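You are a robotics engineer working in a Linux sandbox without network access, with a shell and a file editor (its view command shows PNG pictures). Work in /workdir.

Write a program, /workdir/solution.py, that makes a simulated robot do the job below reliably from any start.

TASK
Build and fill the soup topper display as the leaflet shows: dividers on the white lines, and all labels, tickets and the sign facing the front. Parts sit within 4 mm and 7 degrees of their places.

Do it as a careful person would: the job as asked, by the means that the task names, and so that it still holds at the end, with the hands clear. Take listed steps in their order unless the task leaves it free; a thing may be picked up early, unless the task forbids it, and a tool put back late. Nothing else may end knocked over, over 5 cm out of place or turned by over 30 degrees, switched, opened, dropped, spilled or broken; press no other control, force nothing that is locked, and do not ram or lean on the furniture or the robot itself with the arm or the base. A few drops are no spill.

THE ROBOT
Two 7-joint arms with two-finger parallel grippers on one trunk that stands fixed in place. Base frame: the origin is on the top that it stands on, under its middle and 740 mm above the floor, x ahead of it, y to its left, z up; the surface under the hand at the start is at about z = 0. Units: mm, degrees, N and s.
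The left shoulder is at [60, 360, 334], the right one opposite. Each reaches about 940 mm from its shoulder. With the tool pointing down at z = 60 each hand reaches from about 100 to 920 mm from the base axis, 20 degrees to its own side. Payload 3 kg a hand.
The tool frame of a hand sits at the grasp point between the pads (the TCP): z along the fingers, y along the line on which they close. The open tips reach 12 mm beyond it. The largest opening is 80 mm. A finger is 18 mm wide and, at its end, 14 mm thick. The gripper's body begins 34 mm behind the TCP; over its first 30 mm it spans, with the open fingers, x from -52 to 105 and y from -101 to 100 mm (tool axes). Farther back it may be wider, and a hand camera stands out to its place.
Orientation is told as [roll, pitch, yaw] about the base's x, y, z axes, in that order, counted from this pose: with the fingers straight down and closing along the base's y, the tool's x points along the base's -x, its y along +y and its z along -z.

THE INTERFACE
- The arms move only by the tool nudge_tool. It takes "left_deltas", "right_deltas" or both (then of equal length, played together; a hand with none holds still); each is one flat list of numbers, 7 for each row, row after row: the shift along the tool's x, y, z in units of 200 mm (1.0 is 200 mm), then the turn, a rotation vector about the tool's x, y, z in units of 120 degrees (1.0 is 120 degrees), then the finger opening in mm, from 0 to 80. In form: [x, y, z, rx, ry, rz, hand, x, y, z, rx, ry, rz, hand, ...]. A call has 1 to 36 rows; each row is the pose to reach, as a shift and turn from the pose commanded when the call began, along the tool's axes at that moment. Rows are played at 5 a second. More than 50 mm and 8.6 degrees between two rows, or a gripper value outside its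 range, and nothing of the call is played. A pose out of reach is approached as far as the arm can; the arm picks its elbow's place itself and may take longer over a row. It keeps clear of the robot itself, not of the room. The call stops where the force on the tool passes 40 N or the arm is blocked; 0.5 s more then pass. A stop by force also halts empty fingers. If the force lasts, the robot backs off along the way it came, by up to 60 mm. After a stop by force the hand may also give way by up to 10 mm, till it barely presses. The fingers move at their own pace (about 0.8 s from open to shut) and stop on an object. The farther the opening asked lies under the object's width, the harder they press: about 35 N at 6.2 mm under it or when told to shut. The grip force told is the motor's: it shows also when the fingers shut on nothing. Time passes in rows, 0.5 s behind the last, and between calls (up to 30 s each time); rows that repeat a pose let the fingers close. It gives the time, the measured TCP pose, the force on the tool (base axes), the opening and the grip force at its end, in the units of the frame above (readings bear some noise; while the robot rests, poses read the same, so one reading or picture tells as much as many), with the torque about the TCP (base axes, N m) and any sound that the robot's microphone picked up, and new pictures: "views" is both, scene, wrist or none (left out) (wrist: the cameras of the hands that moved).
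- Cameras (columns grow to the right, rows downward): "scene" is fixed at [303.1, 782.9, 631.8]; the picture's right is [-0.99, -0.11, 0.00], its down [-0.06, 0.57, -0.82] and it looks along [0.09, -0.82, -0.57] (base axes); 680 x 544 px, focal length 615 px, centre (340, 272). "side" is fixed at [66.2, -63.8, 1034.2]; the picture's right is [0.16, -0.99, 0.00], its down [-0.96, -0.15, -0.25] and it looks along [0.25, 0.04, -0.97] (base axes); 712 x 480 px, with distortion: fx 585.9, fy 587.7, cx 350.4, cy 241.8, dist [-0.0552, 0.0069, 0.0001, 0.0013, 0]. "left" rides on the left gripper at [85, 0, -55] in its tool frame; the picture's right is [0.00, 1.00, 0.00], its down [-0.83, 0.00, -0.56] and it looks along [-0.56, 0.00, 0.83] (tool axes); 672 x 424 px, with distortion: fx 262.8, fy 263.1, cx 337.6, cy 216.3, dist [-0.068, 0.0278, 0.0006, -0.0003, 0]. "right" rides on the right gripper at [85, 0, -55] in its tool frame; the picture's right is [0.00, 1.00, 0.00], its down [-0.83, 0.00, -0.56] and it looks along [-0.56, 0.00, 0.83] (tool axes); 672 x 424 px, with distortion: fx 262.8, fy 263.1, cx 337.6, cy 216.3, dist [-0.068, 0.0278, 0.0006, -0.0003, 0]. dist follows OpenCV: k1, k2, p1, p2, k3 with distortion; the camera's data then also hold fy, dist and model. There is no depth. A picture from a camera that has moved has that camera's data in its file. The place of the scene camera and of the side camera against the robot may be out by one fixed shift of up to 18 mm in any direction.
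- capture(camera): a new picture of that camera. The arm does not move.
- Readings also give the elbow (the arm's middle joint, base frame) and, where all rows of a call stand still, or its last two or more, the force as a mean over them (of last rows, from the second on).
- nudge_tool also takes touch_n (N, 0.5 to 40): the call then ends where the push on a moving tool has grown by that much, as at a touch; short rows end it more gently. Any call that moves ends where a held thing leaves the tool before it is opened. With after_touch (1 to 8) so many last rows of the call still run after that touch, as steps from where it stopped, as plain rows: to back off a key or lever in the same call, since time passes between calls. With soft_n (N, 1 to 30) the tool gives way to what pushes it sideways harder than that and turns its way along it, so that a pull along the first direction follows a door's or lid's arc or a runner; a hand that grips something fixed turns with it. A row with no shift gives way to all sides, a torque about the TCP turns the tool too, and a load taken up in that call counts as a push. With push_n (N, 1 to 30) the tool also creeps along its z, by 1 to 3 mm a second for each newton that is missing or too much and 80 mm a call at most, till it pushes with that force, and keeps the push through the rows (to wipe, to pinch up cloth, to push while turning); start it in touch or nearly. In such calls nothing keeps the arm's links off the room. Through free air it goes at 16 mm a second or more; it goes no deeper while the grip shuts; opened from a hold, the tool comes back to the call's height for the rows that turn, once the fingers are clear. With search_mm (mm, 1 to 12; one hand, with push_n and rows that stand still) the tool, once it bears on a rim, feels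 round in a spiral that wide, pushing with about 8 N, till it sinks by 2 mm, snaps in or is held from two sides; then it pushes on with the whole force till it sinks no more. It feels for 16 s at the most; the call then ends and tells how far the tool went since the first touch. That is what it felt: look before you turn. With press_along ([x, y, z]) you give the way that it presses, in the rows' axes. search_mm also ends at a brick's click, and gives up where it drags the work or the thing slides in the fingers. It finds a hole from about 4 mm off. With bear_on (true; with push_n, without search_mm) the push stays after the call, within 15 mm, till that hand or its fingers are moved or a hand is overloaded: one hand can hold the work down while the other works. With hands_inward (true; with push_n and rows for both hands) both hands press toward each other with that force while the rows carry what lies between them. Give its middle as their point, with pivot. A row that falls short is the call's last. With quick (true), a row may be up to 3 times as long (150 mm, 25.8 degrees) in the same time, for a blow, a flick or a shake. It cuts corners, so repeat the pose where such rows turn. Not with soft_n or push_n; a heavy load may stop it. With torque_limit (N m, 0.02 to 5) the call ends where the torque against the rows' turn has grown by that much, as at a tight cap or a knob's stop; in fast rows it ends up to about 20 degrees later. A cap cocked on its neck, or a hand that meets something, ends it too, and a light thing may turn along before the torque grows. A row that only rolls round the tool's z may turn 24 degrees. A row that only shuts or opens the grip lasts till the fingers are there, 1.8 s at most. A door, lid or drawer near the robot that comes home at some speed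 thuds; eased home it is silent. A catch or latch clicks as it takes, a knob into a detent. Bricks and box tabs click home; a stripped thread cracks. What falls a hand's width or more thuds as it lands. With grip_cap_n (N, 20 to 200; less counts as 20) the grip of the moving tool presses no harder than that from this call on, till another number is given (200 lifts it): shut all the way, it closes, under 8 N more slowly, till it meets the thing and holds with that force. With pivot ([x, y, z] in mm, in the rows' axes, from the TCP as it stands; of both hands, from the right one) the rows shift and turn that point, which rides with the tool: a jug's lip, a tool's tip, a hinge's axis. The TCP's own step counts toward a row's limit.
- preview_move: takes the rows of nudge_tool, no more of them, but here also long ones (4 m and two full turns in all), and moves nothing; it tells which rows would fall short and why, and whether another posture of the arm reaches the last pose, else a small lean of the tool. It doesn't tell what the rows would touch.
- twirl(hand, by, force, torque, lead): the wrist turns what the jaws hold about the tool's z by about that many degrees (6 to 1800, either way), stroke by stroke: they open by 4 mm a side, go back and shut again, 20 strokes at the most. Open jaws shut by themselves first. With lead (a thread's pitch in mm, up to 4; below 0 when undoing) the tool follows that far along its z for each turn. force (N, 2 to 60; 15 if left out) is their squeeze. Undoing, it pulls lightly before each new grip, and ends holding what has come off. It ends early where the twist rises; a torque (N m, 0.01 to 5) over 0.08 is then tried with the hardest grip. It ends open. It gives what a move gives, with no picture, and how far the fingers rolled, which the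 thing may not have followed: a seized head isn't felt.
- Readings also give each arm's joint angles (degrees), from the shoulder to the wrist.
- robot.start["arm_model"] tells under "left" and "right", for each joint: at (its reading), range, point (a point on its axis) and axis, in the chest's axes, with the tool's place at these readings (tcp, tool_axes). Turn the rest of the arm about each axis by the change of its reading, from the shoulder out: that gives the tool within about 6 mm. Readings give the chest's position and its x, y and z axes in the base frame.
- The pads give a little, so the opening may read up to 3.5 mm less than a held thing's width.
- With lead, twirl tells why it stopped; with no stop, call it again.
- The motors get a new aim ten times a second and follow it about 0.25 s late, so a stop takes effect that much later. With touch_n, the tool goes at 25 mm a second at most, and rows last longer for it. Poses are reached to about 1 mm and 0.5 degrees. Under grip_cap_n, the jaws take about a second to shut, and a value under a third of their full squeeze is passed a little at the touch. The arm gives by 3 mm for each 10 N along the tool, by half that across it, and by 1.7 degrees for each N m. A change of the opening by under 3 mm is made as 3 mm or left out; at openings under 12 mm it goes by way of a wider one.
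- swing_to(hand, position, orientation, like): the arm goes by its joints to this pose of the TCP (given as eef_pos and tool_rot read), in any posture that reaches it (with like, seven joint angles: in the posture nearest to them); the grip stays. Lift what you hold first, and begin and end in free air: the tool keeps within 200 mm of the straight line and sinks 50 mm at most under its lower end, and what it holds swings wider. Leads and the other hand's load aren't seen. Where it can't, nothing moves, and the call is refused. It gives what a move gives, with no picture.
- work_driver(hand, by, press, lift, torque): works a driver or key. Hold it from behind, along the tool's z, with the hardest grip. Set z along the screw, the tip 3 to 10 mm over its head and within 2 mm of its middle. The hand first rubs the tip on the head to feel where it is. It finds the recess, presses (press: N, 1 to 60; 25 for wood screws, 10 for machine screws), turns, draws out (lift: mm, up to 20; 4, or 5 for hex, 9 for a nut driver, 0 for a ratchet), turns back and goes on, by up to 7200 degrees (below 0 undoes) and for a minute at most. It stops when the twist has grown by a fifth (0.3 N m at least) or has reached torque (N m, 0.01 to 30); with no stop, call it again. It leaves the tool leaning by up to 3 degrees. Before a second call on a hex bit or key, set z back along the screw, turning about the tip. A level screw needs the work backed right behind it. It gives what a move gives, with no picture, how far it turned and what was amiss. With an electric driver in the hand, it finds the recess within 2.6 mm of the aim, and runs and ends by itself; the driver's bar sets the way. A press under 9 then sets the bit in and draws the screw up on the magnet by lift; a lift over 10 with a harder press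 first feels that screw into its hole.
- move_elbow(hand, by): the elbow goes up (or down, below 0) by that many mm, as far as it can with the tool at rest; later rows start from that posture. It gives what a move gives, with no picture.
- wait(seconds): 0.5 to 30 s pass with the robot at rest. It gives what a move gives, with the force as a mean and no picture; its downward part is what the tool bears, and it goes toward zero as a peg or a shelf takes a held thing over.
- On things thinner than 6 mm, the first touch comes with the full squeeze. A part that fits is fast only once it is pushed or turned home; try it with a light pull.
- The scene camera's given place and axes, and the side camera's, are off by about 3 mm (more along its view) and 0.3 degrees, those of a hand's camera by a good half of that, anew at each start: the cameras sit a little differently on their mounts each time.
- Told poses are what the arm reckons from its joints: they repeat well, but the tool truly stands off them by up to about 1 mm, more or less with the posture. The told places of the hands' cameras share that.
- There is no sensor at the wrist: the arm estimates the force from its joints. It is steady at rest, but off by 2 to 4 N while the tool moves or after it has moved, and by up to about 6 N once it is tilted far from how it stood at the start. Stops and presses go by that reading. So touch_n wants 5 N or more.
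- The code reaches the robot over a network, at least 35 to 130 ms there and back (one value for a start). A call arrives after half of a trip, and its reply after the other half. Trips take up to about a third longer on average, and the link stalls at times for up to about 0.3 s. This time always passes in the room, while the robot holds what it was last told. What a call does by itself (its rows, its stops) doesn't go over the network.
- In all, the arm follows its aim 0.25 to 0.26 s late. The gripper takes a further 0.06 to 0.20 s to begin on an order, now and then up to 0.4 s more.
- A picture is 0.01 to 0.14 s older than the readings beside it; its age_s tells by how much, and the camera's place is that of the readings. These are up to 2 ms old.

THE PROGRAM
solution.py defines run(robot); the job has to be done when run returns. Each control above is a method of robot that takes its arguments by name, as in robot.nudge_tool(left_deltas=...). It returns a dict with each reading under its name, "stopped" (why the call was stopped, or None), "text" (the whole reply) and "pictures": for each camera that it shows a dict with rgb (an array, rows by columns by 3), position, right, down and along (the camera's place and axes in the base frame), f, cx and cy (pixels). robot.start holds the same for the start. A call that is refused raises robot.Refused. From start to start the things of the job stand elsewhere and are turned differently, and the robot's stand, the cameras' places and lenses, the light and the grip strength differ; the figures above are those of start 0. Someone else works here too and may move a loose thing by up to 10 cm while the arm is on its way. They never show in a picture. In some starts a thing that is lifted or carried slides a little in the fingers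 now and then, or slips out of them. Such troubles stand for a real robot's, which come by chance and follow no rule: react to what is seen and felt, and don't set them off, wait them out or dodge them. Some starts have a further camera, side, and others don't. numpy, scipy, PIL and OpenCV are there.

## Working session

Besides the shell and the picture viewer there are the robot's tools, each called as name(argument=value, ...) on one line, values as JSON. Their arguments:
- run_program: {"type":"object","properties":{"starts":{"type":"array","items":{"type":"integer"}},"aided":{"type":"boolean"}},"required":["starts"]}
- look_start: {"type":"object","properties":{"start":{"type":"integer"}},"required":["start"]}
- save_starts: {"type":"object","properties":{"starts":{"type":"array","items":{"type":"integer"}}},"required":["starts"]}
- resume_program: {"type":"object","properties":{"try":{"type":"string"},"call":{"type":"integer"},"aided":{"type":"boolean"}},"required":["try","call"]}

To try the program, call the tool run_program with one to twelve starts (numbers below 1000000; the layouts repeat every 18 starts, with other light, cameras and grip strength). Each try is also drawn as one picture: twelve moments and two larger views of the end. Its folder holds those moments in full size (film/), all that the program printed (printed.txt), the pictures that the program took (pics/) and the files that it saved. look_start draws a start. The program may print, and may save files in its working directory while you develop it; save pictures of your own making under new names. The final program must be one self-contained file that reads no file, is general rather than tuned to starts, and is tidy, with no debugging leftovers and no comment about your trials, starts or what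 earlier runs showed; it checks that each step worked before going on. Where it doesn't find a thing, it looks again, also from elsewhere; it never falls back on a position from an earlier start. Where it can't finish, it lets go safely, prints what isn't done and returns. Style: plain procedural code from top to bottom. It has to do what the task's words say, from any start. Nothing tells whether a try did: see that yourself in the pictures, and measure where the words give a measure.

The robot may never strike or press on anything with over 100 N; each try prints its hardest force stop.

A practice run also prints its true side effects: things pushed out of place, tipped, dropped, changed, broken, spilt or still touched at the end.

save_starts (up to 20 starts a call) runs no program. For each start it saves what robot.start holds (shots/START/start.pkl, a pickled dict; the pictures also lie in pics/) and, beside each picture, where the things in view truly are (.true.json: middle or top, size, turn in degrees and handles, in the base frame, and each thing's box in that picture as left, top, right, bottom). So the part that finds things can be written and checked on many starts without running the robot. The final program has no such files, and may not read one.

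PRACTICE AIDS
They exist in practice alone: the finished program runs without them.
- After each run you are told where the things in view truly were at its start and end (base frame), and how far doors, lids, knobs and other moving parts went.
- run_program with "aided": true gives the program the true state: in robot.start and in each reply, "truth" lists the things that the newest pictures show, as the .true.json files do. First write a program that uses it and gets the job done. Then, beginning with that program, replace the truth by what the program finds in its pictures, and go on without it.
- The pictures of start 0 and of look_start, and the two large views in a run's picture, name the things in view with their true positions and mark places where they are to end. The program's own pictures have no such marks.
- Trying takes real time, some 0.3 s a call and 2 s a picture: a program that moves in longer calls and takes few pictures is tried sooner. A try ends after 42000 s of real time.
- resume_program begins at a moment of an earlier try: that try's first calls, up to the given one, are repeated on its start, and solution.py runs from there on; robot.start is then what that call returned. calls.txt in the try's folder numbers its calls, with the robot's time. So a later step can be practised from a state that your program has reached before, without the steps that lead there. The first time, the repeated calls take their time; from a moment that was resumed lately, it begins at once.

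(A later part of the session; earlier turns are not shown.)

```bash
cd /workdir && cat dev/p0_head.py dev/p4_see.py
```

```text
"""Build and fill the soup topper display.

Everything is found with the hand cameras by fitting solid models to the pictures. Each part is
looked at before it is gripped, measured in the fingers and against the base before it is set in,
and checked once it is let go. Units are mm, degrees and N. A thing's own frame has its origin
under its middle, z up and its front towards -x.
"""
from contextlib import suppress
from functools import lru_cache
from itertools import islice
from types import SimpleNamespace

import cv2
import numpy as np
from scipy.ndimage import gaussian_filter1d, maximum_filter1d
from scipy.optimize import linear_sum_assignment
from scipy.spatial import cKDTree
from scipy.spatial.distance import cdist
from scipy.spatial.transform import Rotation


class Record(SimpleNamespace):
    """Named fields; two records are equal only if they are the same one."""
    __eq__, __ne__, __hash__ = object.__eq__, object.__ne__, object.__hash__


class Setback(Exception):
    """A step went wrong; the program looks at things anew and tries again."""


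class NoWay(Setback):
    """A hand cannot get to a place; nothing has moved."""
# ---------------------------------------------------------------- seeing

STANDING = (25, 25, 0.8, 0.2, 0.2, 20)  # how far x, y, z and the three angles may be from the guess
BLUR = {"paper": 2.0, "white": 1.2}  # pixels: faint colours are taken from more of them


def grey_of(rgb):
    """The colour that grey has in a picture, which is mostly bench."""
    pixels = rgb[::4, ::4].reshape(-1, 3) + 1.0
    return np.median(pixels / pixels.mean(1, keepdims=True), 0)


def finger_solids(opening):
    """The parts of the hand that its camera sees."""
    inner = opening / 2
    return [box((-x, x), (side * (inner + y0), side * (inner + y1)), zs, step=100)
            for x, y0, y1, zs in ((10, 0, 15, (-9, 12.5)), (11, 3, 22, (-22, -8)), (12, 8, 30, (-40, -20)))
            for side in (1, -1)] + [box((-16, 16), (-100, 100), (-70, -34), step=100)]


def told_camera(picture):
    camera = frame(picture["position"])
    camera[:3, :3] = Rotation.from_matrix(np.c_[picture["right"], picture["down"], picture["along"]]).as_matrix()
    return camera


def make_view(cell, hand, picture):
    told, opening = told_camera(picture), cell.readings[hand + "_grip_width"]
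    grey = cell.grey.setdefault(hand, grey_of(picture["rgb"]))
    return Record(
        hand=hand, rgb=picture["rgb"], gain=np.float32(1 / (grey * np.median(picture["rgb"][::4, ::4]))),
        told=told, camera=told @ cell.correction[hand], tool=told @ np.linalg.inv(cell.mount[hand]),
        lens=(picture["f"], picture.get("fy", picture["f"]), picture["cx"] - 0.5, picture["cy"] - 0.5),
        dist=picture.get("dist", (0,) * 5), opening=opening, fingers=finger_solids(opening), evidence={})


def look(cell, hand):
    return make_view(cell, hand, cell.robot.capture(camera=hand)["pictures"][hand])


def project(view, points, camera=None):
    """Pixels of points in the base frame; points behind the camera land far outside."""
    camera = view.camera if camera is None else camera
    local = (points - camera[:3, 3]) @ camera[:3, :3]
    depth = np.maximum(local[..., 2], 1e-3)
    x, y = np.clip(local[..., 0] / depth, -3, 3), np.clip(local[..., 1] / depth, -3, 3)
    (fx, fy, cx, cy), (k1, k2, p1, p2, k3) = view.lens, view.dist
    r = x * x + y * y
    scale = np.maximum(1 + r * (k1 + r * (k2 + r * k3)), 0.7)
    x, y = x * scale + 2 * p1 * x * y + p2 * (r + 2 * x * x), y * scale + p1 * (r + 2 * y * y) + 2 * p2 * x * y
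    return np.stack([fx * x + cx, fy * y + cy], -1)


def sample(image, pixels, method=cv2.INTER_LINEAR):
    pixels = np.asarray(pixels, np.float32)
    return cv2.remap(image, pixels[..., 0], pixels[..., 1], method)


def evidence(view, kind):
    """For each pixel, from 0 to 1: how much it looks like the colour of that kind of thing."""
    colour = kind.colour
    if (colour, kind.fill) not in view.evidence:
        rgb = cv2.GaussianBlur(view.rgb * view.gain, (0, 0), BLUR.get(colour, 0.8))
        hue, saturation, value = cv2.split(cv2.cvtColor(rgb, cv2.COLOR_RGB2HSV))
        warmth = (rgb[..., 0] - rgb[..., 2]) / (value + 0.01)
        if colour in HUES:
            middle, leeway, least = HUES[colour]
            terms = [(leeway - np.abs(wrap(hue - middle))) / 4, (saturation - least) / 0.1, (value - 0.12) / 0.08]
        elif colour == "paper":
            terms = [(warmth - 0.035) / 0.03, (0.16 - saturation) / 0.05, (value - 0.7) / 0.2]
        elif colour == "white":  # bright, or in shade warmer than the grey around it with its glow from other things
            grey = np.float32(saturation < 0.16)
            glow = cv2.blur(grey * np.maximum(warmth, 0), (121, 121)) / (cv2.blur(grey, (121, 121)) + 0.15)
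            terms = [(warmth - glow - 0.018) / 0.02 + np.maximum(value - 1.35, 0) / 0.2,
                     (0.22 - saturation) / 0.08, (value - 0.4) / 0.2]
        else:
            around = cv2.morphologyEx(value, cv2.MORPH_CLOSE, np.ones((45, 45)))
            terms = [(0.72 - value / (around + 0.01)) / 0.2, (0.85 - value) / 0.2, (0.25 - saturation) / 0.1]
        found = np.uint8(255 * np.prod(np.clip(np.array(terms) + 0.5, 0, 1), 0))
        filled = cv2.getStructuringElement(cv2.MORPH_ELLIPSE, (kind.fill, kind.fill))
        view.evidence[colour, kind.fill] = cv2.morphologyEx(found, cv2.MORPH_CLOSE, filled)
    return view.evidence[colour, kind.fill] / np.float32(255)


def open_area(cell, view, thing, place):
    """1 where the picture can tell about a thing at that place, 0 where something else is in the way."""
    area = np.ones(view.rgb.shape[:2], np.float32)
    area[-24:] = 0
    eye = view.camera[:3, 3]
    covers = [(view.fingers, view.tool)]
    for other in others(cell, thing, cell.base, cell.block):
        nearer = np.linalg.norm(apply(other.pose, other.kind.middle) - eye) < np.linalg.norm(place - eye)
        alike = other.kind.colour == thing.kind.colour or thing.kind is DIVIDER
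        if alike or other.on is thing or (nearer and other is not cell.leaflet):
            covers.append((other.kind.solids, other.pose))
    for solids, pose in covers:
        for solid in solids:
            points = apply(pose, np.r_[solid.corners, solid.edges[:, :3]])
            points = points[(points - eye) @ view.camera[:3, 2] > 5]
            if len(points):
                hull = cv2.convexHull(np.int32(np.round(project(view, points))))
                cv2.fillConvexPoly(area, hull, 0)
                cv2.polylines(area, [hull], True, 0, 3)
    return area


def pixel_scale(view, points, normals):
    """How many pixels a square millimetre of surface covers at each point."""
    rays = view.camera[:3, 3] - points
    return np.maximum((rays * normals).sum(-1), 0) / np.linalg.norm(rays, axis=-1) ** 3 * view.lens[0] ** 2


def coverage(views, images, kind, poses, count=600):
    """For each pose, the sum of the images over the pixels that the thing's colour would cover."""
    spots, turned = kind.spots[:count], poses[:, :3, :3].transpose(0, 2, 1)
    points, normals = spots[:, :3] @ turned + poses[:, None, :3, 3], spots[:, 3:6] @ turned
    total = sum(sample(image, project(view, points)) * pixel_scale(view, points, normals)
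                for view, image in zip(views, images))
    return total @ spots[:, 6] * len(kind.spots) / len(spots)


def votes(cell, views, thing, place):
    """Images that are 1 on the thing's colour, -1 beside it, and 0 where nothing can be told."""
    return [(2 * evidence(view, thing.kind) - 1) * open_area(cell, view, thing, place) for view in views]


def colour_match(cell, views, thing, pose):
    """The share of the thing's pixels that have its colour, and how many pixels can be seen."""
    spots, found, seen = thing.kind.spots, 0.0, 0.0
    points, normals = apply(pose, spots[:, :3]), spots[:, 3:6] @ pose[:3, :3].T
    for view in views:
        pixels, area = project(view, points)[None], open_area(cell, view, thing, apply(pose, thing.kind.middle))
        sizes = spots[:, 6] * pixel_scale(view, points, normals) * sample(area, pixels)[0]
        sizes *= in_sight(cell, view, thing, points)
        found, seen = found + sizes @ sample(evidence(view, thing.kind), pixels)[0], seen + sizes.sum()
    return found / max(seen, 1.0), seen


def climb(views, images, kind, pose, anchor, steps, rounds=3):
    """Shift and turn a pose about the anchor's axes, in ever finer steps, to the best coverage."""
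    moves = grid(*[(0, -step, step) if step else (0,) for step in steps])
    for _ in range(rounds):
        for _ in range(8):
            shifts = frame(moves[:, :3], moves[:, 3:])
            poses = anchor @ shifts @ np.linalg.inv(anchor) @ pose
            scores = coverage(views, images, kind, poses)
            best = int(np.argmax(scores))
            pose, anchor = poses[best], anchor @ shifts[best]
            if best == 0:
                break
        moves = moves / 2
    return scores[best], pose


def best_turn(views, images, kind, pose):
    """The best of all turns of a thing about the vertical, each shifted to where it fits best."""
    for step in (max(8, kind.size.max() / 10), 3):
        centre = frame(apply(pose, kind.middle))
        moves = grid((0, -step, step), (0, -step, step), (0,), (0,), (0,), np.arange(0, 360, 15))
        poses = centre @ frame(moves[:, :3], moves[:, 3:]) @ np.linalg.inv(centre) @ pose
        pose = poses[np.argmax(coverage(views, images, kind, poses))]
        score, pose = climb(views, images, kind, pose, frame(apply(pose, kind.middle)), (step, step, 0, 0, 0, 8), 2)
    return score, pose


def tumble(views, images, kind, pose, rounds):
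    """Shift and turn a pose at random about some of its axes, ever less, to the best coverage."""
    chance, sizes = np.random.default_rng(1), np.array([6.0, 6, 6, 12, 12, 12])
    for _ in range(rounds):
        moves = chance.normal(size=(48, 6)) * sizes * (chance.random((48, 6)) < 0.4) * np.linspace(0, 1.5, 48)[:, None]
        poses = pose @ frame(kind.heart) @ frame(moves[:, :3], moves[:, 3:]) @ frame(-kind.heart)
        scores = coverage(views, images, kind, poses, 200)
        pose, sizes = poses[np.argmax(scores)], sizes * 0.95
    return scores.max(), pose


def likely_places(cell, views, thing, height, region, count, least=0.08):
    """The places in a region (least and most x and y) where at least that share of the pixels has the thing's colour."""
    xs, ys = np.arange(*region[0], 5.0), np.arange(*region[1], 5.0)
    points = grid(xs, ys, (height,)).reshape(len(xs), len(ys), 3)
    found, seen = 0, 0
    for view in views:
        area, pixels = open_area(cell, view, thing, view.camera[:3, 3]), project(view, points)
        found = found + sample(evidence(view, thing.kind) * area, pixels)
        seen = seen + sample(area, pixels)
    share = cv2.GaussianBlur(np.float32(found / (seen + 0.5)), (0, 0), np.median(thing.kind.size) / 20)
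    peaks = np.argwhere((share >= cv2.dilate(share, np.ones((7, 7)))) & (share > least))
    return [points[i, j] for i, j in sorted(peaks, key=lambda p: -share[p[0], p[1]])[:count]]


def hidden(eye, points, solids, pose, grow):
    """Which points lie behind one of the solids, as seen from the eye."""
    eye, rays = (eye - pose[:3, 3]) @ pose[:3, :3], (points - eye) @ pose[:3, :3]
    covered = np.zeros(len(points), bool)
    for solid in solids:
        normals = solid.planes[:, :3]
        rate = rays @ normals.T
        rate[np.abs(rate) < 1e-9] = 1e-9
        reach = (solid.planes[:, 3] + grow - normals @ eye) / rate
        covered |= np.where(rate < 0, reach, 0).max(1) < np.minimum(np.where(rate > 0, reach, 1).min(1), 1)
    return covered


def in_sight(cell, view, thing, points):
    """Which points of a thing are in the picture, with nothing else before them."""
    height, width = view.rgb.shape[:2]
    pixels = project(view, points)
    keep = (pixels > 6).all(1) & (pixels < (width - 6, height - 8)).all(1)
    covers = [(view.fingers, view.tool, 0.5)] + [(other.kind.solids, other.pose, 1.2) for other in others(cell, thing)]
    for solids, place, grow in covers:
        keep[keep] = ~hidden(view.camera[:3, 3], points[keep], solids, place, grow)
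    return keep


def print_misfit(cell, views, thing, pose):
    """By how much the ink on a thing's front and back differs from the ink that this pose would show.

    Ink is what differs from the margins of its row."""
    (x0, x1, y0, y1, z0, z1), error, total = thing.kind.bounds[0], 0.0, 50.0
    across, up = np.meshgrid(np.linspace(-0.42, 0.42, 22), np.linspace(0.04, 0.96, 40))
    for side, patches in zip((-1, 1), thing.kind.prints):
        points = apply(pose, np.dstack([np.full(up.shape, side * x1), across * (y1 - y0), z0 + up * (z1 - z0)]))
        wanted = np.zeros(up.shape)
        for half, low, high, density in patches:
            wanted[(np.abs(across) < half) & (up > low) & (up < high)] = density
        for view in views:
            ray = view.camera[:3, 3] - points.mean((0, 1))
            facing = side * pose[:3, 0] @ unit(ray)
            rows = in_sight(cell, view, thing, points.reshape(-1, 3)).reshape(up.shape).all(1)
            if facing > 0.25 and rows.sum() > 4:
                colours = sample(view.rgb * view.gain, project(view, points[rows]))
                plain = np.median(colours[:, np.abs(across[0]) > 0.33], 1, keepdims=True)
                ink = np.clip(1.5 * np.abs(colours - plain).sum(2) / (plain.sum(2) + 0.3), 0, 1)
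                weight = (facing * 200 / np.linalg.norm(ray)) ** 2
                error += weight * np.sum((ink - wanted[rows]) ** 2 - (ink - ink.mean()) ** 2)
                total += weight * ink.size
    return error / total


def turned_to_label(cell, views, bottle, pose):
    """A bottle's pose, turned about its axis to where the pictures show the plain band of its label.

    As far as they cannot tell, it keeps the turn that was known before."""
    turns = np.arange(-180.0, 180)
    normals = -(pose @ frame(angles=np.outer(turns, (0, 0, 1))))[:, :3, 0]
    points, pale = apply(pose, grid([0], [0], range(47, 59, 2)))[:, None] + 20 * normals, np.zeros(len(turns))
    for view in views:
        red, green, _ = cv2.split(sample(view.rgb * view.gain, project(view, points)))
        seen = in_sight(cell, view, bottle, points.reshape(-1, 3)).reshape(red.shape)
        pale += np.mean(np.clip((green / (red + 0.01) - 0.67) / 0.2, -1, 1) * pixel_scale(view, points, normals) * seen, 0)
    known = heading(np.linalg.inv(pose) @ bottle.pose)
    scores = (np.abs(wrap(turns - turns[:, None])) < LABEL) @ pale - 0.03 * np.abs(wrap(turns - known))
    return pose @ frame(angles=(0, 0, turns[np.argmax(scores)]))


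def outline(cell, view, thing, pose):
    """The edge points of a thing that the view can show, each with its lit side to the left.

    Of a held thing, which is close to the camera, the creases between its faces count too."""
    edges, eye = thing.kind.edges.copy(), view.camera[:3, 3]
    points = apply(pose, edges[:, :3])
    rays = unit(eye - points) @ pose[:3, :3]
    first = ((edges[:, 6:9] * rays).sum(1) > 0.02) & (edges[:, 12] > 0)
    second = ((edges[:, 9:12] * rays).sum(1) > 0.02) & (edges[:, 13] > 0)
    crease = first & second & ((edges[:, 6:9] * edges[:, 9:12]).sum(1) < 0.5) & (thing.hand == view.hand)
    upper = edges[:, 9:12] @ pose[2, :3] > edges[:, 6:9] @ pose[2, :3]
    edges[np.where(crease, upper, second), 3:6] *= -1
    keep = (first != second) | crease
    keep[keep] = ~hidden(eye, points[keep], thing.kind.solids, pose, -0.5)
    keep[keep] = in_sight(cell, view, thing, points[keep])
    return edges[keep]


def edge_normals(view, edges, pose):
    points = apply(pose, edges[:, :3])
    pixels = project(view, points)
    along = unit(project(view, points + 0.1 * edges[:, 3:6] @ pose[:3, :3].T) - pixels)
    return pixels, along, np.c_[-along[:, 1], along[:, 0]]


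def edge_slopes(view, edges, pose, offsets):
    """How steeply the tint falls off at each offset, in steps of half a pixel, across each edge point."""
    pixels, along, normal = edge_normals(view, edges, pose)
    lines = pixels[:, None] + normal[:, None] * offsets[None, :, None]
    image = view.rgb * view.gain
    profile = sum(sample(image, lines + k * along[:, None], cv2.INTER_CUBIC) for k in (-1, 0, 1)) / 3
    return pixels, normal, -2 * gaussian_filter1d((profile * edges[:, None, 14:17]).sum(-1), 1.2, axis=1, order=1)


def edge_weights(slope):
    """From 0 to 1: how much of an edge a slope is; one that is darker on its lit side counts half."""
    return np.clip(slope / 0.1, 0, 1) + np.clip(-slope / 0.2, 0, 0.5)


def find_edges(view, edges, pose, reach, either=False):
    """Search across each edge point; gives the pixels found, the normals there and their weights.

    With either, edges that are darker on their lit side are found too."""
    offsets = np.arange(-reach - 2.5, reach + 2.51, 0.5)
    pixels, normal, slope = edge_slopes(view, edges, pose, offsets)
    size = np.maximum(slope, -0.5 * slope) if either else slope
    peaks = np.where(size >= maximum_filter1d(size, 3, axis=1), size, 0)
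    best = (peaks * np.exp(-0.5 * (offsets / reach) ** 2))[:, 4:-4].argmax(1) + 4
    rows = np.arange(len(edges))
    before, peak, after = size[rows, best - 1], peaks[rows, best], size[rows, best + 1]
    offset = offsets[best] + np.clip(0.25 * (before - after) / np.minimum(before - 2 * peak + after, -1e-6), -0.3, 0.3)
    return pixels + normal * offset[:, None], normal, np.where(peak > 0.025, edge_weights(slope[rows, best]), 0)


def fit(cell, views, thing, guess, spread, anchor=None, reaches=(6, 4, 2.5, 1.5, 1.5), start=np.zeros(6)):
    """Fit a thing's edges to the pictures; gives its pose and the share of its edges that were found.

    spread tells how far it may be from the guess, along and about the axes of the anchor.
    A seventh unknown is by how many pixels blur makes the lit faces swell."""
    anchor = frame(guess[:3, 3]) if anchor is None else anchor
    local = np.linalg.inv(anchor) @ guess
    state, prior, support = np.r_[start, 0.0], 1 / np.square([*spread, 0.5]), 0.0
    for k, reach in enumerate(reaches):
        trials = state[:6] + np.r_[np.zeros((1, 6)), 0.01 * np.eye(6)]
        trials = anchor @ frame(trials[:, :3], trials[:, 3:]) @ local
        if k % 2 == 0:
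            outlines = [(view, outline(cell, view, thing, trials[0])) for view in views]
            outlines = [(view, edges) for view, edges in outlines if len(edges)]
        if sum(len(edges) for _, edges in outlines) < 6:
            return guess, 0.0
        errors, weights = [], []
        for view, edges in outlines:
            pixels, normal, weight = find_edges(view, edges, trials[0], reach, thing.hand == view.hand)
            errors.append([((project(view, apply(trial, edges[:, :3])) - pixels) * normal).sum(1) for trial in trials])
            weights.append(weight)
        errors, weights = np.hstack(errors), np.concatenate(weights)
        slopes = np.c_[(errors[1:] - errors[0]).T / 0.01, np.ones(len(weights))]
        errors, step = errors[0] + state[6], np.zeros(7)
        for scale in (reach, reach / 2, reach / 4, reach / 4):
            trust = weights / (1 + ((errors + slopes @ step) / scale) ** 2) / 0.5 ** 2
            step = -np.linalg.solve(slopes.T * trust @ slopes + np.diag(prior), slopes.T * trust @ errors + prior * state)
        state += step
        worth = np.concatenate([edges[:, 17] for _, edges in outlines])
        support = (worth * np.minimum(1.2 * weights, 1)) @ (np.abs(errors + slopes @ step) < 1) / worth.sum()
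    fit.swell = state[6]  #dev
    return anchor @ frame(state[:3], state[3:6]) @ local, support


def edge_scores(view, edges, guess, anchor, moves):
    """For shifts and turns about the anchor's axes: how well each edge point then meets an edge of the picture."""
    offsets = np.arange(-70, 70.1, 0.5)
    pixels, normal, slope = edge_slopes(view, edges, guess, offsets)
    strength = gaussian_filter1d(edge_weights(slope), 2.5, axis=1)
    poses = anchor @ frame(moves[:, :3], moves[:, 3:]) @ np.linalg.inv(anchor) @ guess
    moved = project(view, edges[:, :3] @ poses[:, :3, :3].transpose(0, 2, 1) + poses[:, None, :3, 3])
    index = np.clip(np.round(2 * (((moved - pixels) * normal).sum(-1) - offsets[0])), 0, len(offsets) - 1)
    return strength[np.arange(len(edges)), index.astype(int)]


def best_shifts(cell, view, thing, guess, axes):
    """The few of a grid of shifts and turns at which a thing's edges meet the picture's best."""
    edges, moves, best = outline(cell, view, thing, guess), grid(*axes), []
    if len(edges) < 6:
        return moves[:1]
    scores = edge_scores(view, edges, guess, guess, moves) @ edges[:, 17]
    for _ in range(3):
        best.append(moves[np.argmax(scores)])
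        scores[np.linalg.norm(moves - best[-1], axis=1) < 3] = 0
    return best


def search(cell, views, thing, region, count):
    """The upright pose on the bench that explains the pictures best."""
    best = (0.0, None)
    height = np.average(thing.kind.spots[:, 2], weights=thing.kind.spots[:, 6])
    for place in likely_places(cell, views, thing, height, region, count):
        images, pose = votes(cell, views, thing, place), frame((*place[:2], 0))
        if thing.kind is LEAFLET:
            found = climb(views, images, thing.kind, pose, frame(place), (30, 30, 0, 0, 0, 6), 4)
        else:
            found = best_turn(views, images, thing.kind, pose)
        best = max(best, found, key=lambda pair: pair[0])
    return best[1]


def same_place(kind, first, second):
    """Whether a thing's coloured part takes up about the same room in two poses."""
    first, second = [apply(pose, kind.solids[0].corners) for pose in (first, second)]
    return cKDTree(first).query(second)[0].max() < 8


def search_all_ways(cell, views, thing, region, guesses):
    """The few poses, standing, lying or leaning, in which a thing covers its colour in the pictures best."""
    kind, starts = thing.kind, list(guesses)
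    turns = np.tile(np.eye(4), (500, 1, 1))
    turns[:, :3, :3] = Rotation.random(500, 2).as_matrix()
    turns = turns @ frame(-kind.heart)
    for height in (5, 20, 35, 55, 80, 110):
        for place in likely_places(cell, views, thing, height, region, 2, 0.025):
            poses = frame(place) @ turns
            scores = coverage(views, votes(cell, views, thing, place), kind, poses, 100)
            starts += list(poses[np.argsort(-scores)[:2]])
    for rounds, count in ((8, 10), (30, 5)):
        found = [tumble(views, votes(cell, views, thing, apply(pose, kind.heart)), kind, pose, rounds)
                 for pose in starts]
        starts = []
        for score, pose in sorted(found, key=lambda pair: -pair[0]):
            if score > 0 and len(starts) < count and not any(same_place(kind, pose, other) for other in starts):
                starts.append(pose)
    return starts
```

```bash
cd /workdir && cat dev/p8_do.py
```

```text
# ---------------------------------------------------------------- picking up and setting down

SHIFTS = ((0, 0), (0, 0), (1.5, 1.5), (-1.5, -1.5), (1.5, -1.5), (-1.5, 1.5))  # of the tries at a seat


def grasp(cell, hand, thing, grip, pose):
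    """Shut the fingers on a thing that is at that pose; True if they hold it."""
    set_fingers(cell, hand, 0, grip_cap_n=thing.kind.squeeze)
    log("  gripped", cell.readings[hand + "_grip_width"], cell.readings[hand + "_grasp_force"], cell.readings[hand + "_ft_force"])  #dev
    if not grips_well(cell, hand, grip):
        set_fingers(cell, hand, grip.width + grip.spare)
        return False
    off = np.linalg.inv(tool_now(cell, hand)) @ pose @ grip.pose
    turn = np.degrees(np.arctan2(off[0, 2], off[2, 2]))  # in all other ways the fingers line it up
    thing.in_tool = frame((off[0, 3], 0, off[2, 3]), (0, turn, 0)) @ np.linalg.inv(grip.pose)
    thing.hand, thing.grip, thing.on, thing.place, thing.views, thing.misses = hand, grip, None, None, [], []
    return True


def pick_up(cell, plan):
    """Grip and lift a thing as planned; False if a closer look calls for a new plan."""
    thing, hand, grip = plan.thing, plan.hand, plan.grip
    take_over(cell, hand)
    cell.opening[hand] = min(80.0, grip.width + grip.spare)
    travel(cell, hand, plan.take.stations[0])
    planned = straightened(thing.pose)
    unchanged = look_at(cell, hand, thing)
    pose = straightened(thing.pose)
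    shift, turn = gap(planned, pose)
    plan.take.rooms = None
    lay_out(cell, plan)
    if not unchanged or shift > 15 or turn > 20 or plan.room < -1.5:
        log("  new plan needed", shift, turn, [one and one.name for one in plan.blockers])  #dev
        return False
    back, above, there, _ = [tool_at(station) for station in plan.take.stations]
    go(cell, hand, *[back] * (shift > 3 or turn > 5), above)
    short = feel_to(cell, hand, there, 4)
    if short < 3 and grip.sink:
        feel_to(cell, hand, frame(grip.sink * unit((there - above)[:3, 3])) @ there, 1)
    if short > 3 + grip.sink or not grasp(cell, hand, thing, grip, pose):
        go(cell, hand, above, back)
        thing.misses.append(there)
        lose(thing)
        raise Setback("the fingers missed the " + thing.name)
    go(cell, hand, raised(tool_now(cell, hand), plan.take.lift + SAG), step=10)
    return True


def parted(hand, station):
    """The station to which a hand goes on from a meeting: to its own side, and upright."""
    return np.r_[station[:3] + (20, 130 * SIDE[hand], 20), 0, 0, station[5]]


def meet(cell, thing, meeting):
    """Hold a thing out at a meeting, and bring the other hand close; gives the tool pose that takes it."""
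    giver, taker, grip = thing.hand, OTHER[thing.hand], meeting.grip
    cell.opening[taker] = min(80.0, grip.width + WIDE)
    back, there = [station_of(cell, taker, meeting.pose @ grip.pose @ frame((0, 0, -short))) for short in (50, 0)]
    scene = obstacles(cell, thing)
    way = route(cell, scene, taker, station_now(cell, taker), back, 80)
    if not (way and room_at(cell, scene, taker, there, 80) > 10 and arm_follows(cell, taker, [*way, there, parted(taker, there)])):
        raise NoWay("the " + taker + " hand cannot get to the other")
    station = station_of(cell, giver, meeting.pose @ np.linalg.inv(thing.in_tool))
    travel(cell, giver, station, onward=[parted(giver, station)])
    locate_load(cell, look(cell, giver), thing)
    back, there = [station_of(cell, taker, thing.pose @ grip.pose @ frame((0, 0, -short))) for short in (50, 0)]
    travel(cell, taker, back, onward=[there])
    return tool_at(there)


def hand_over(cell, thing):
    """Let the other hand take a held thing, in a grip that sets it upright; False if the hands cannot meet."""
    giver, taker = thing.hand, OTHER[thing.hand]
    hold = Record(pose=np.linalg.inv(thing.in_tool), width=thing.grip.width)
    for meeting in meetings(cell, thing, giver, hold, resting_places(cell, thing))[:60]:
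        with suppress(NoWay):
            there = meet(cell, thing, meeting)
            log("  PASS", thing.name, giver, station_now(cell, giver), station_of(cell, taker, there))  #dev
            if feel_to(cell, taker, there, 4) > 3 or not grasp(cell, taker, thing, meeting.grip, thing.pose):
                thing.misses.append(there)
                go(cell, taker, there @ frame((0, 0, -50)))
                raise Setback("the " + taker + " hand could not take the " + thing.name + " over")
            set_fingers(cell, giver, hold.width + RELEASE)
            go(cell, giver, tool_now(cell, giver) @ frame((0, 0, -45)), step=12)
            for hand in (giver, taker):
                with suppress(NoWay):
                    travel(cell, hand, parted(hand, station_now(cell, hand)))
            return True
    return False


def line_up(cell, thing, seat, height, shift):
    """Bring the held thing that high over its seat, by eye; gives the tool pose that seats it."""
    hand = thing.hand
    for _ in range(4):
        view = look(cell, hand)
        if seat.carrier is not None:
            locate_carrier(cell, [view], seat.carrier)
        if locate_load(cell, view, thing) > 3.5 and is_product(thing) and seat.carrier is cell.base:
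            raise Setback("the " + thing.name + " has tilted in the fingers")
        aim = frame((*shift, 0)) @ seat_pose(seat) @ np.linalg.inv(thing.in_tool)
        distance, turn = gap(raised(aim, height), tool_now(cell, hand))
        log("    off aim", vec(np.linalg.inv(tool_now(cell, hand)) @ raised(aim, height)))  #dev
        if distance < 1.5 and turn < 0.8:
            break
        go(cell, hand, raised(aim, height + 4), raised(aim, height), step=6)
    return aim


def lower_in(cell, thing, seat, aim, height):
    """Lower the held thing from that height, feeling for its slot if it meets a rim; True if it is in.

    One that has slid down in the fingers comes to rest early, but below the rim."""
    hand, step = thing.hand, 4 if is_product(thing) else 1.5
    beyond = 1.5 if is_upright(seat.place) else LAID + 3
    go(cell, hand, raised(aim, height - 3))
    first = short = feel_to(cell, hand, raised(aim, -beyond), step) - beyond
    log("  lowered: short", short, "lateral", (tool_now(cell, hand) - aim)[:2, 3], cell.readings[hand + "_ft_force"], cell.readings[hand + "_grip_width"])  #dev
    if is_product(thing) or seat.carrier is None:
        return short < 13 or seat.carrier is None
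    if short > 3:
        short = feel_to(cell, hand, raised(aim, -1.5), step, 10) - 1.5
    rim = 24 if thing.kind is SIGN else 13.5 if thing.kind is DIVIDER and seat.carrier is cell.base else 8
    if short > rim:
        cell.readings = cell.robot.nudge_tool(**rows_for(cell, hand, [station_now(cell, hand)] * 2),
                                              push_n=8, search_mm=4, press_along=straight_down(cell, hand))
        follow_load(cell, hand)
        short = (tool_now(cell, hand) - aim)[2, 3]
        log("  searched:", (tool_now(cell, hand) - aim)[:3, 3], cell.readings[hand + "_ft_force"])  #dev
    return (short < rim or first - short > 7) and not has_given_way(cell, thing)


def has_given_way(cell, thing):
    """Whether a part that is still held has turned in the fingers, and so is not down in its seat."""
    slide = likeliest_slide(cell, [look(cell, thing.hand)], thing)
    return slide is not None and gap(slide, np.eye(4))[1] > 4.5


def set_down(cell, thing, seat):
    """Set the held thing on a seat, let it go and measure it."""
    hand, scene = thing.hand, obstacles(cell, thing)
    aim, height = seat_pose(seat) @ np.linalg.inv(thing.in_tool), free_height(scene, thing.kind, seat_pose(seat))
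    stations = height and way_in(cell, hand, aim, height)
    if not height or room_along(cell, scene, hand, stations, thing.grip.width + RELEASE).min() < -3:
        raise NoWay("there is no room to set the " + thing.name + " down")
    travel(cell, hand, stations[3], onward=stations[2::-1])
    height += SAG
    for shift in SHIFTS:
        aim = line_up(cell, thing, seat, height, shift)
        if lower_in(cell, thing, seat, aim, height):
            break
        go(cell, hand, raised(tool_now(cell, hand), 8), raised(aim, height + 4), raised(aim, height), step=6)
    else:
        raise Setback("the " + thing.name + " does not go into its seat")
    thing.hand, thing.on, thing.place = None, seat.carrier, seat.carrier and seat.place
    set_fingers(cell, hand, thing.grip.width + RELEASE)
    put(cell, thing, seat_pose(seat))
    back, above = [tool_at(station) for station in way_in(cell, hand, tool_now(cell, hand), 0)[:2]]
    with suppress(Setback):
        go(cell, hand, above, back, step=12)
    if is_upright(seat.place):
        look_at(cell, hand, thing)
    else:
        lose(thing)  # how it has come to lie has to be seen anew


def set_anywhere(cell, thing, seats):
    """Set a held thing on the best of the seats that takes it; False if none does."""
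    hand = thing.hand
    take_over(cell, hand)
    for seat in seats:
        seat.cost += strain(cell, hand, seat_pose(seat) @ np.linalg.inv(thing.in_tool))
    for seat in best_first(seats):
        log("  put away", thing.name, seat_pose(seat)[:3, 3], seat.cost)  #dev
        try:
            set_down(cell, thing, seat)
            return True
        except NoWay:
            continue
        except Setback:
            if thing.hand is None or seat.carrier is None or seat.carrier.pose is None:
                raise
    return False


def put_away(cell, thing):
    """Set a held thing wherever it can wait: in a proper place, with one hand or both, else on the open bench."""
    if set_anywhere(cell, thing, resting_places(cell, thing)):
        return
    if not thing.misses and hand_over(cell, thing) and set_anywhere(cell, thing, resting_places(cell, thing)):
        return
    held = DOWN @ thing.in_tool
    attitudes = (np.eye(4), straightened(held, 0, np.argmin(thing.kind.size)), straightened(held, 0), held)
    if not any(set_anywhere(cell, thing, free_spots(cell, thing, attitude)) for attitude in attitudes):
        raise Setback("the " + thing.name + " cannot be set down")


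def move_aside(cell, thing, avoid):
    """Move a thing away from the stations to avoid, or first one that stands in its way; False if none can be."""
    for _ in range(3):
        log("aside:", thing.name, thing.pose[:3, 3])  #dev
        plan, blocked = choose(cell, direct_plans(cell, [thing], resting_places(cell, thing, avoid)))
        if plan is not None or blocked is None:
            break
        thing, avoid = blocked.blockers[0], avoid + [blocked.take.stations[2], blocked.leave[2]]
    return carry_out(cell, plan)


def make_room(cell, blocked):
    """Move a thing that stands in the way of a plan; False if there is none that can be moved."""
    return blocked is not None and move_aside(cell, blocked.blockers[0], [blocked.take.stations[2], blocked.leave[2]])


def clear_around(cell, thing):
    """Move a loose product away from around a thing; False if there is none that can be moved."""
    place = apply(thing.pose, thing.kind.heart)
    near = [Record(thing=one, cost=np.linalg.norm((one.pose[:3, 3] - place)[:2])) for one in others(cell, thing)
            if is_product(one) and one.on is None and is_upright(one.pose)]
    return any(move_aside(cell, one.thing, [place]) for one in best_first(near) if one.cost < 160)


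def carry_out(cell, plan):
    """Do as a plan tells; False if there is none."""
    if plan is not None and pick_up(cell, plan):
        if plan.seat.carrier is IN_THE_AIR:
            put_away(cell, plan.thing)
        else:
            set_down(cell, plan.thing, plan.seat)
    return plan is not None


def bring(cell, things, seats):
    """Take one of the things to one of the seats, or first make room if that pays; False if no hand can do either."""
    plan, blocked = choose(cell, direct_plans(cell, things, seats))
    pays = blocked is not None and (plan is None or plan.cost > blocked.cost + 70)
    return pays and make_room(cell, blocked) or carry_out(cell, plan)


def drag_clear(cell, thing):
    """Put the shut fingers on a fallen thing and draw it to where it has more room; False if no hand can."""
    for hand, (above, start, end, up) in islice(drags(cell, thing), 40):
        take_over(cell, hand)
        cell.opening[hand] = 0.0
        try:
            travel(cell, hand, above, onward=[start, end, up])
        except NoWay:
            continue
        log("DRAG", thing.name, hand, start, end)  #dev
        set_fingers(cell, hand, 0)
        thing.drawn_from.append(apply(thing.pose, thing.kind.heart))
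        lose(thing)
        thing.misses, thing.last_pose = [], frame(end[:3] - start[:3]) @ thing.last_pose
        feel_to(cell, hand, raised(tool_at(start), -8), 3)
        path = station_now(cell, hand) + np.outer(np.linspace(0, 1, 31), end - start)  # slowly, to follow a slope
        cell.readings = cell.robot.nudge_tool(**rows_for(cell, hand, path), push_n=7, touch_n=20,
                                              press_along=straight_down(cell, hand))
        log("  dragged", station_now(cell, hand), cell.readings[hand + "_ft_force"])  #dev
        draw_up(cell)
        return True
    return False


def slide_with(cell, hand, grip, goal):
    """Pinch a rail of the block, which the hand is above, and slide it to a pose."""
    block = cell.block
    start = level(locate_carrier(cell, [look(cell, hand)], block))
    _, above, there, _ = [tool_at(station) for station in way_in(cell, hand, start @ grip.pose, 0)]
    go(cell, hand, above)
    if feel_to(cell, hand, there, 4) < 3:
        set_fingers(cell, hand, 0, grip_cap_n=BLOCK.squeeze)
        log("  pinched", cell.readings[hand + "_grip_width"], cell.readings[hand + "_ft_force"])  #dev
        if grips_well(cell, hand, grip):
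            held = np.linalg.inv(start) @ tool_now(cell, hand)
            move(cell, hand, [station_of(cell, hand, goal @ held, joints_now(cell, hand)[6])], 6)
            log("  slid", cell.readings[hand + "_grip_width"], cell.readings[hand + "_ft_force"])  #dev
            put(cell, block, level(tool_now(cell, hand) @ np.linalg.inv(held)))
            cell.way_back = np.linalg.inv(block.pose) @ start @ cell.way_back
        set_fingers(cell, hand, grip.width + grip.spare)
    back, above, _, _ = [tool_at(station) for station in way_in(cell, hand, tool_now(cell, hand), 0)]
    go(cell, hand, above, back, step=12)
    locate_carrier(cell, [look(cell, hand)], block)


def slide_block(cell, goals):
    """Slide the block to the first of the poses that a hand can take it to; False if there is none."""
    for goal in goals[:6]:
        for hand, grip, stations in islice(slides(cell, goal), 12):
            take_over(cell, hand)
            cell.opening[hand] = grip.width + grip.spare
            with suppress(NoWay):
                travel(cell, hand, stations[0], onward=stations[1:])
                log("SLIDE", hand, stations[2], stations[3])  #dev
                slide_with(cell, hand, grip, goal)
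                return True
    return False


def block_is_off(cell):
    """Whether the block has been slid, and is still to be slid back."""
    shift, turn = gap(cell.way_back, np.eye(4))
    return shift > 30 or turn > 15


def tend_block(cell, step):
    """Slide the block out where its tickets are too near an arm's foot, and back after them; False if it stays."""
    if step is not None and step.group == "tickets":
        return ticket_room(cell, cell.block.pose) < FOOT_GUARD and slide_block(cell, block_places(cell))
    if step is not None and step.group == "dividers":
        return False
    return block_is_off(cell) and slide_block(cell, [level(cell.block.pose @ cell.way_back)])


def stand_up(cell, thing):
    """One move towards having a fallen thing upright; False if none can be made.

    It is set up with one hand or with both; else it is laid or drawn into the open, or room is made round it."""
    log("STAND UP", thing.name)  #dev
    seats, blocked = resting_places(cell, thing), None
    for planner in (lambda: direct_plans(cell, [thing], seats), lambda: passing_plans(cell, thing, seats),
                    lambda: direct_plans(cell, [thing], free_spots(cell, thing, straightened(thing.pose)))):
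        plan, hindered = choose(cell, planner())
        if carry_out(cell, plan):
            if thing.pose is not None and is_upright(thing.pose) and thing.kind is not DIVIDER:
                lose(thing)  # which way it faces has to be seen anew
            return True
        blocked = blocked or hindered
    if not is_product(thing) and len(thing.drawn_from) % 3 < 2:
        return drag_clear(cell, thing) or make_room(cell, blocked) or clear_around(cell, thing)
    return make_room(cell, blocked) or clear_around(cell, thing) or drag_clear(cell, thing)


# ---------------------------------------------------------------- the job

def leaflet_steps(cell):
    """What goes where on the base, in the leaflet's order; within a group the order is free."""
    places = [("dividers", "divider", 0, y) for y in LINES[::-1]]
    places += [("tickets", colour + " ticket", TICKET_X, LANES[colour]) for colour in ("yellow", "green", "red")]
    places += [(name, name, x, LANES[kind.colour]) for name, kind in PRODUCTS.items() for x in (PRODUCT_X, -PRODUCT_X)]
    places += [("sign", "sign", SIGN_X, 0)]
    return [Record(group=group, name=name, repeats=0,
                   seats=[new_seat(cell.base, frame((x, y, FLOOR)) @ flip) for flip in FLIPS[:1 + (name == "divider")]])
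            for group, name, x, y in places]


def occupant(cell, step):
    return next((thing for thing in others(cell) if thing.name == step.name and thing.on is cell.base
                 and gap(thing.place, step.seats[0].place)[0] < 10), None)


def is_done(cell, step):
    """Whether a step's thing sits in its place; one that has been set anew is allowed a little more."""
    thing, more = occupant(cell, step), min(step.repeats, 2)
    if thing is None or cell.base.pose is None:
        return False
    gaps = [gap(thing.pose, seat_pose(seat)) for seat in step.seats]
    return any(shift < 3 + 0.5 * more and turn < 6.3 + more for shift, turn in gaps)


def things_for(cell, steps, step):
    """The things that could fill a step's place: the one that sits there badly, else all that are not placed."""
    placed = [occupant(cell, other) for other in steps if is_done(cell, other)]
    if occupant(cell, step) is not None:
        return [occupant(cell, step)]
    return [thing for thing in cell.things if thing.name == step.name and thing not in placed]


def advance(cell, steps, group):
    """One move towards a group of steps: a thing straight to its place or by way of another, else the block out."""
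    due = [(step, things_for(cell, steps, step)) for step in steps if step.group == group and not is_done(cell, step)]
    for step, things in due:
        log("STEP", step.name, step.seats[0].place[:2, 3], cell.readings["time_s"], "AGAIN" * (occupant(cell, step) is not None))  #dev
        step.repeats += occupant(cell, step) is not None
        if bring(cell, things, step.seats):
            return
        if any(bring(cell, [thing], stepping_stones(cell, thing, step.seats)) for thing in things):
            return
    if not slide_block(cell, block_places(cell)):
        raise Setback("the " + due[0][0].name + " cannot be reached")


def work(cell, steps):
    """Put right whatever is amiss, else go on with the first step that is not done."""
    find_lost(cell)
    held = [thing for thing in cell.things if thing.hand is not None]
    fallen = [thing for thing in cell.things if not is_upright(thing.pose)]
    step = next((step for step in steps if not is_done(cell, step)), None)
    if held:
        put_away(cell, held[0])
    elif fallen:
        if not any(stand_up(cell, thing) for thing in sorted(fallen, key=height_of, reverse=True)):
            raise Setback("the fallen " + fallen[0].name + " cannot be taken up")
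    elif not tend_block(cell, step) and step is not None:
        advance(cell, steps, step.group)
    find_lost(cell)
    inspect(cell)


def recover(cell, start_afresh):
    """Raise the hands after a setback; when setbacks follow each other, the arms go back to their first posture."""
    draw_up(cell)
    for hand in SIDE:
        if start_afresh and not cell.parked[hand]:
            with suppress(Setback, cell.robot.Refused):
                swing_home(cell, hand)


def let_go(cell):
    """Lower what a hand still holds until it rests on something, and take the hands clear."""
    for hand in sorted(SIDE, key=cell.parked.get):
        thing = held_by(cell, hand)
        if thing is not None:
            with suppress(Setback):
                feel_to(cell, hand, raised(tool_now(cell, hand), -tool_now(cell, hand)[2, 3]), 4)
            lose(thing)
            set_fingers(cell, hand, thing.grip.width + RELEASE)
            draw_up(cell)
        with suppress(Setback):
            park(cell, hand)


def new_cell(robot):
    """All that is known of the robot and the bench."""
    start = robot.start
    cell = Record(robot=robot, readings=start, bench_middle=None, way_back=np.eye(4), working="right",
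                  vain=0, chance=np.random.default_rng(0),
                  opening=dict.fromkeys(SIDE, 80.0), parked=dict.fromkeys(SIDE, False),
                  stopped={hand: [] for hand in SIDE}, correction=dict.fromkeys(SIDE, np.eye(4)), grey={}, mount={}, shoulder={}, arm={})
    cell.base, cell.block = new_thing("base", BASE), new_thing("block", BLOCK)
    cell.leaflet = new_thing("leaflet", LEAFLET)
    cell.things = [cell.base, cell.block, cell.leaflet, new_thing("mast", MAST, np.eye(4))]
    cell.things += [new_thing(name, kind) for name, kind in PRODUCTS.items() for _ in range(2)]
    for hand in SIDE:
        cell.mount[hand] = np.linalg.inv(tool_now(cell, hand)) @ told_camera(start["pictures"][hand])
        cell.arm[hand] = arm_model(start, hand)
        cell.shoulder[hand] = cell.arm[hand].points[0]
        cell.things.append(new_thing("arm foot", ARM_FOOT, frame((*cell.shoulder[hand][:2], 0))))
    return cell


def run(robot):
    cell = new_cell(robot)
    if not take_stock(cell):
        print("Not done: nothing is built, for the base, the leaflet or the block is not to be seen.")
        return
    steps, most, trouble = leaflet_steps(cell), 0, None
    while cell.vain < 20:
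        try:
            work(cell, steps)
            trouble = None
        except (Setback, robot.Refused) as setback:
            log("SETBACK", setback)  #dev
            trouble = setback
            recover(cell, cell.vain > 0 and cell.vain % 2 == 0)
        done = sum(is_done(cell, step) for step in steps)
        if done == len(steps) and trouble is None and not block_is_off(cell):
            break
        cell.vain += 1
        if done > most:
            most, cell.vain, cell.stopped = done, 0, {hand: [] for hand in SIDE}
    let_go(cell)
    left = [step.name for step in steps if not is_done(cell, step)] + ["putting the block back"] * block_is_off(cell)
    if left or trouble:
        print("Not done:", ", ".join(left) or "the last check", "(%s)" % trouble if trouble else "")
```

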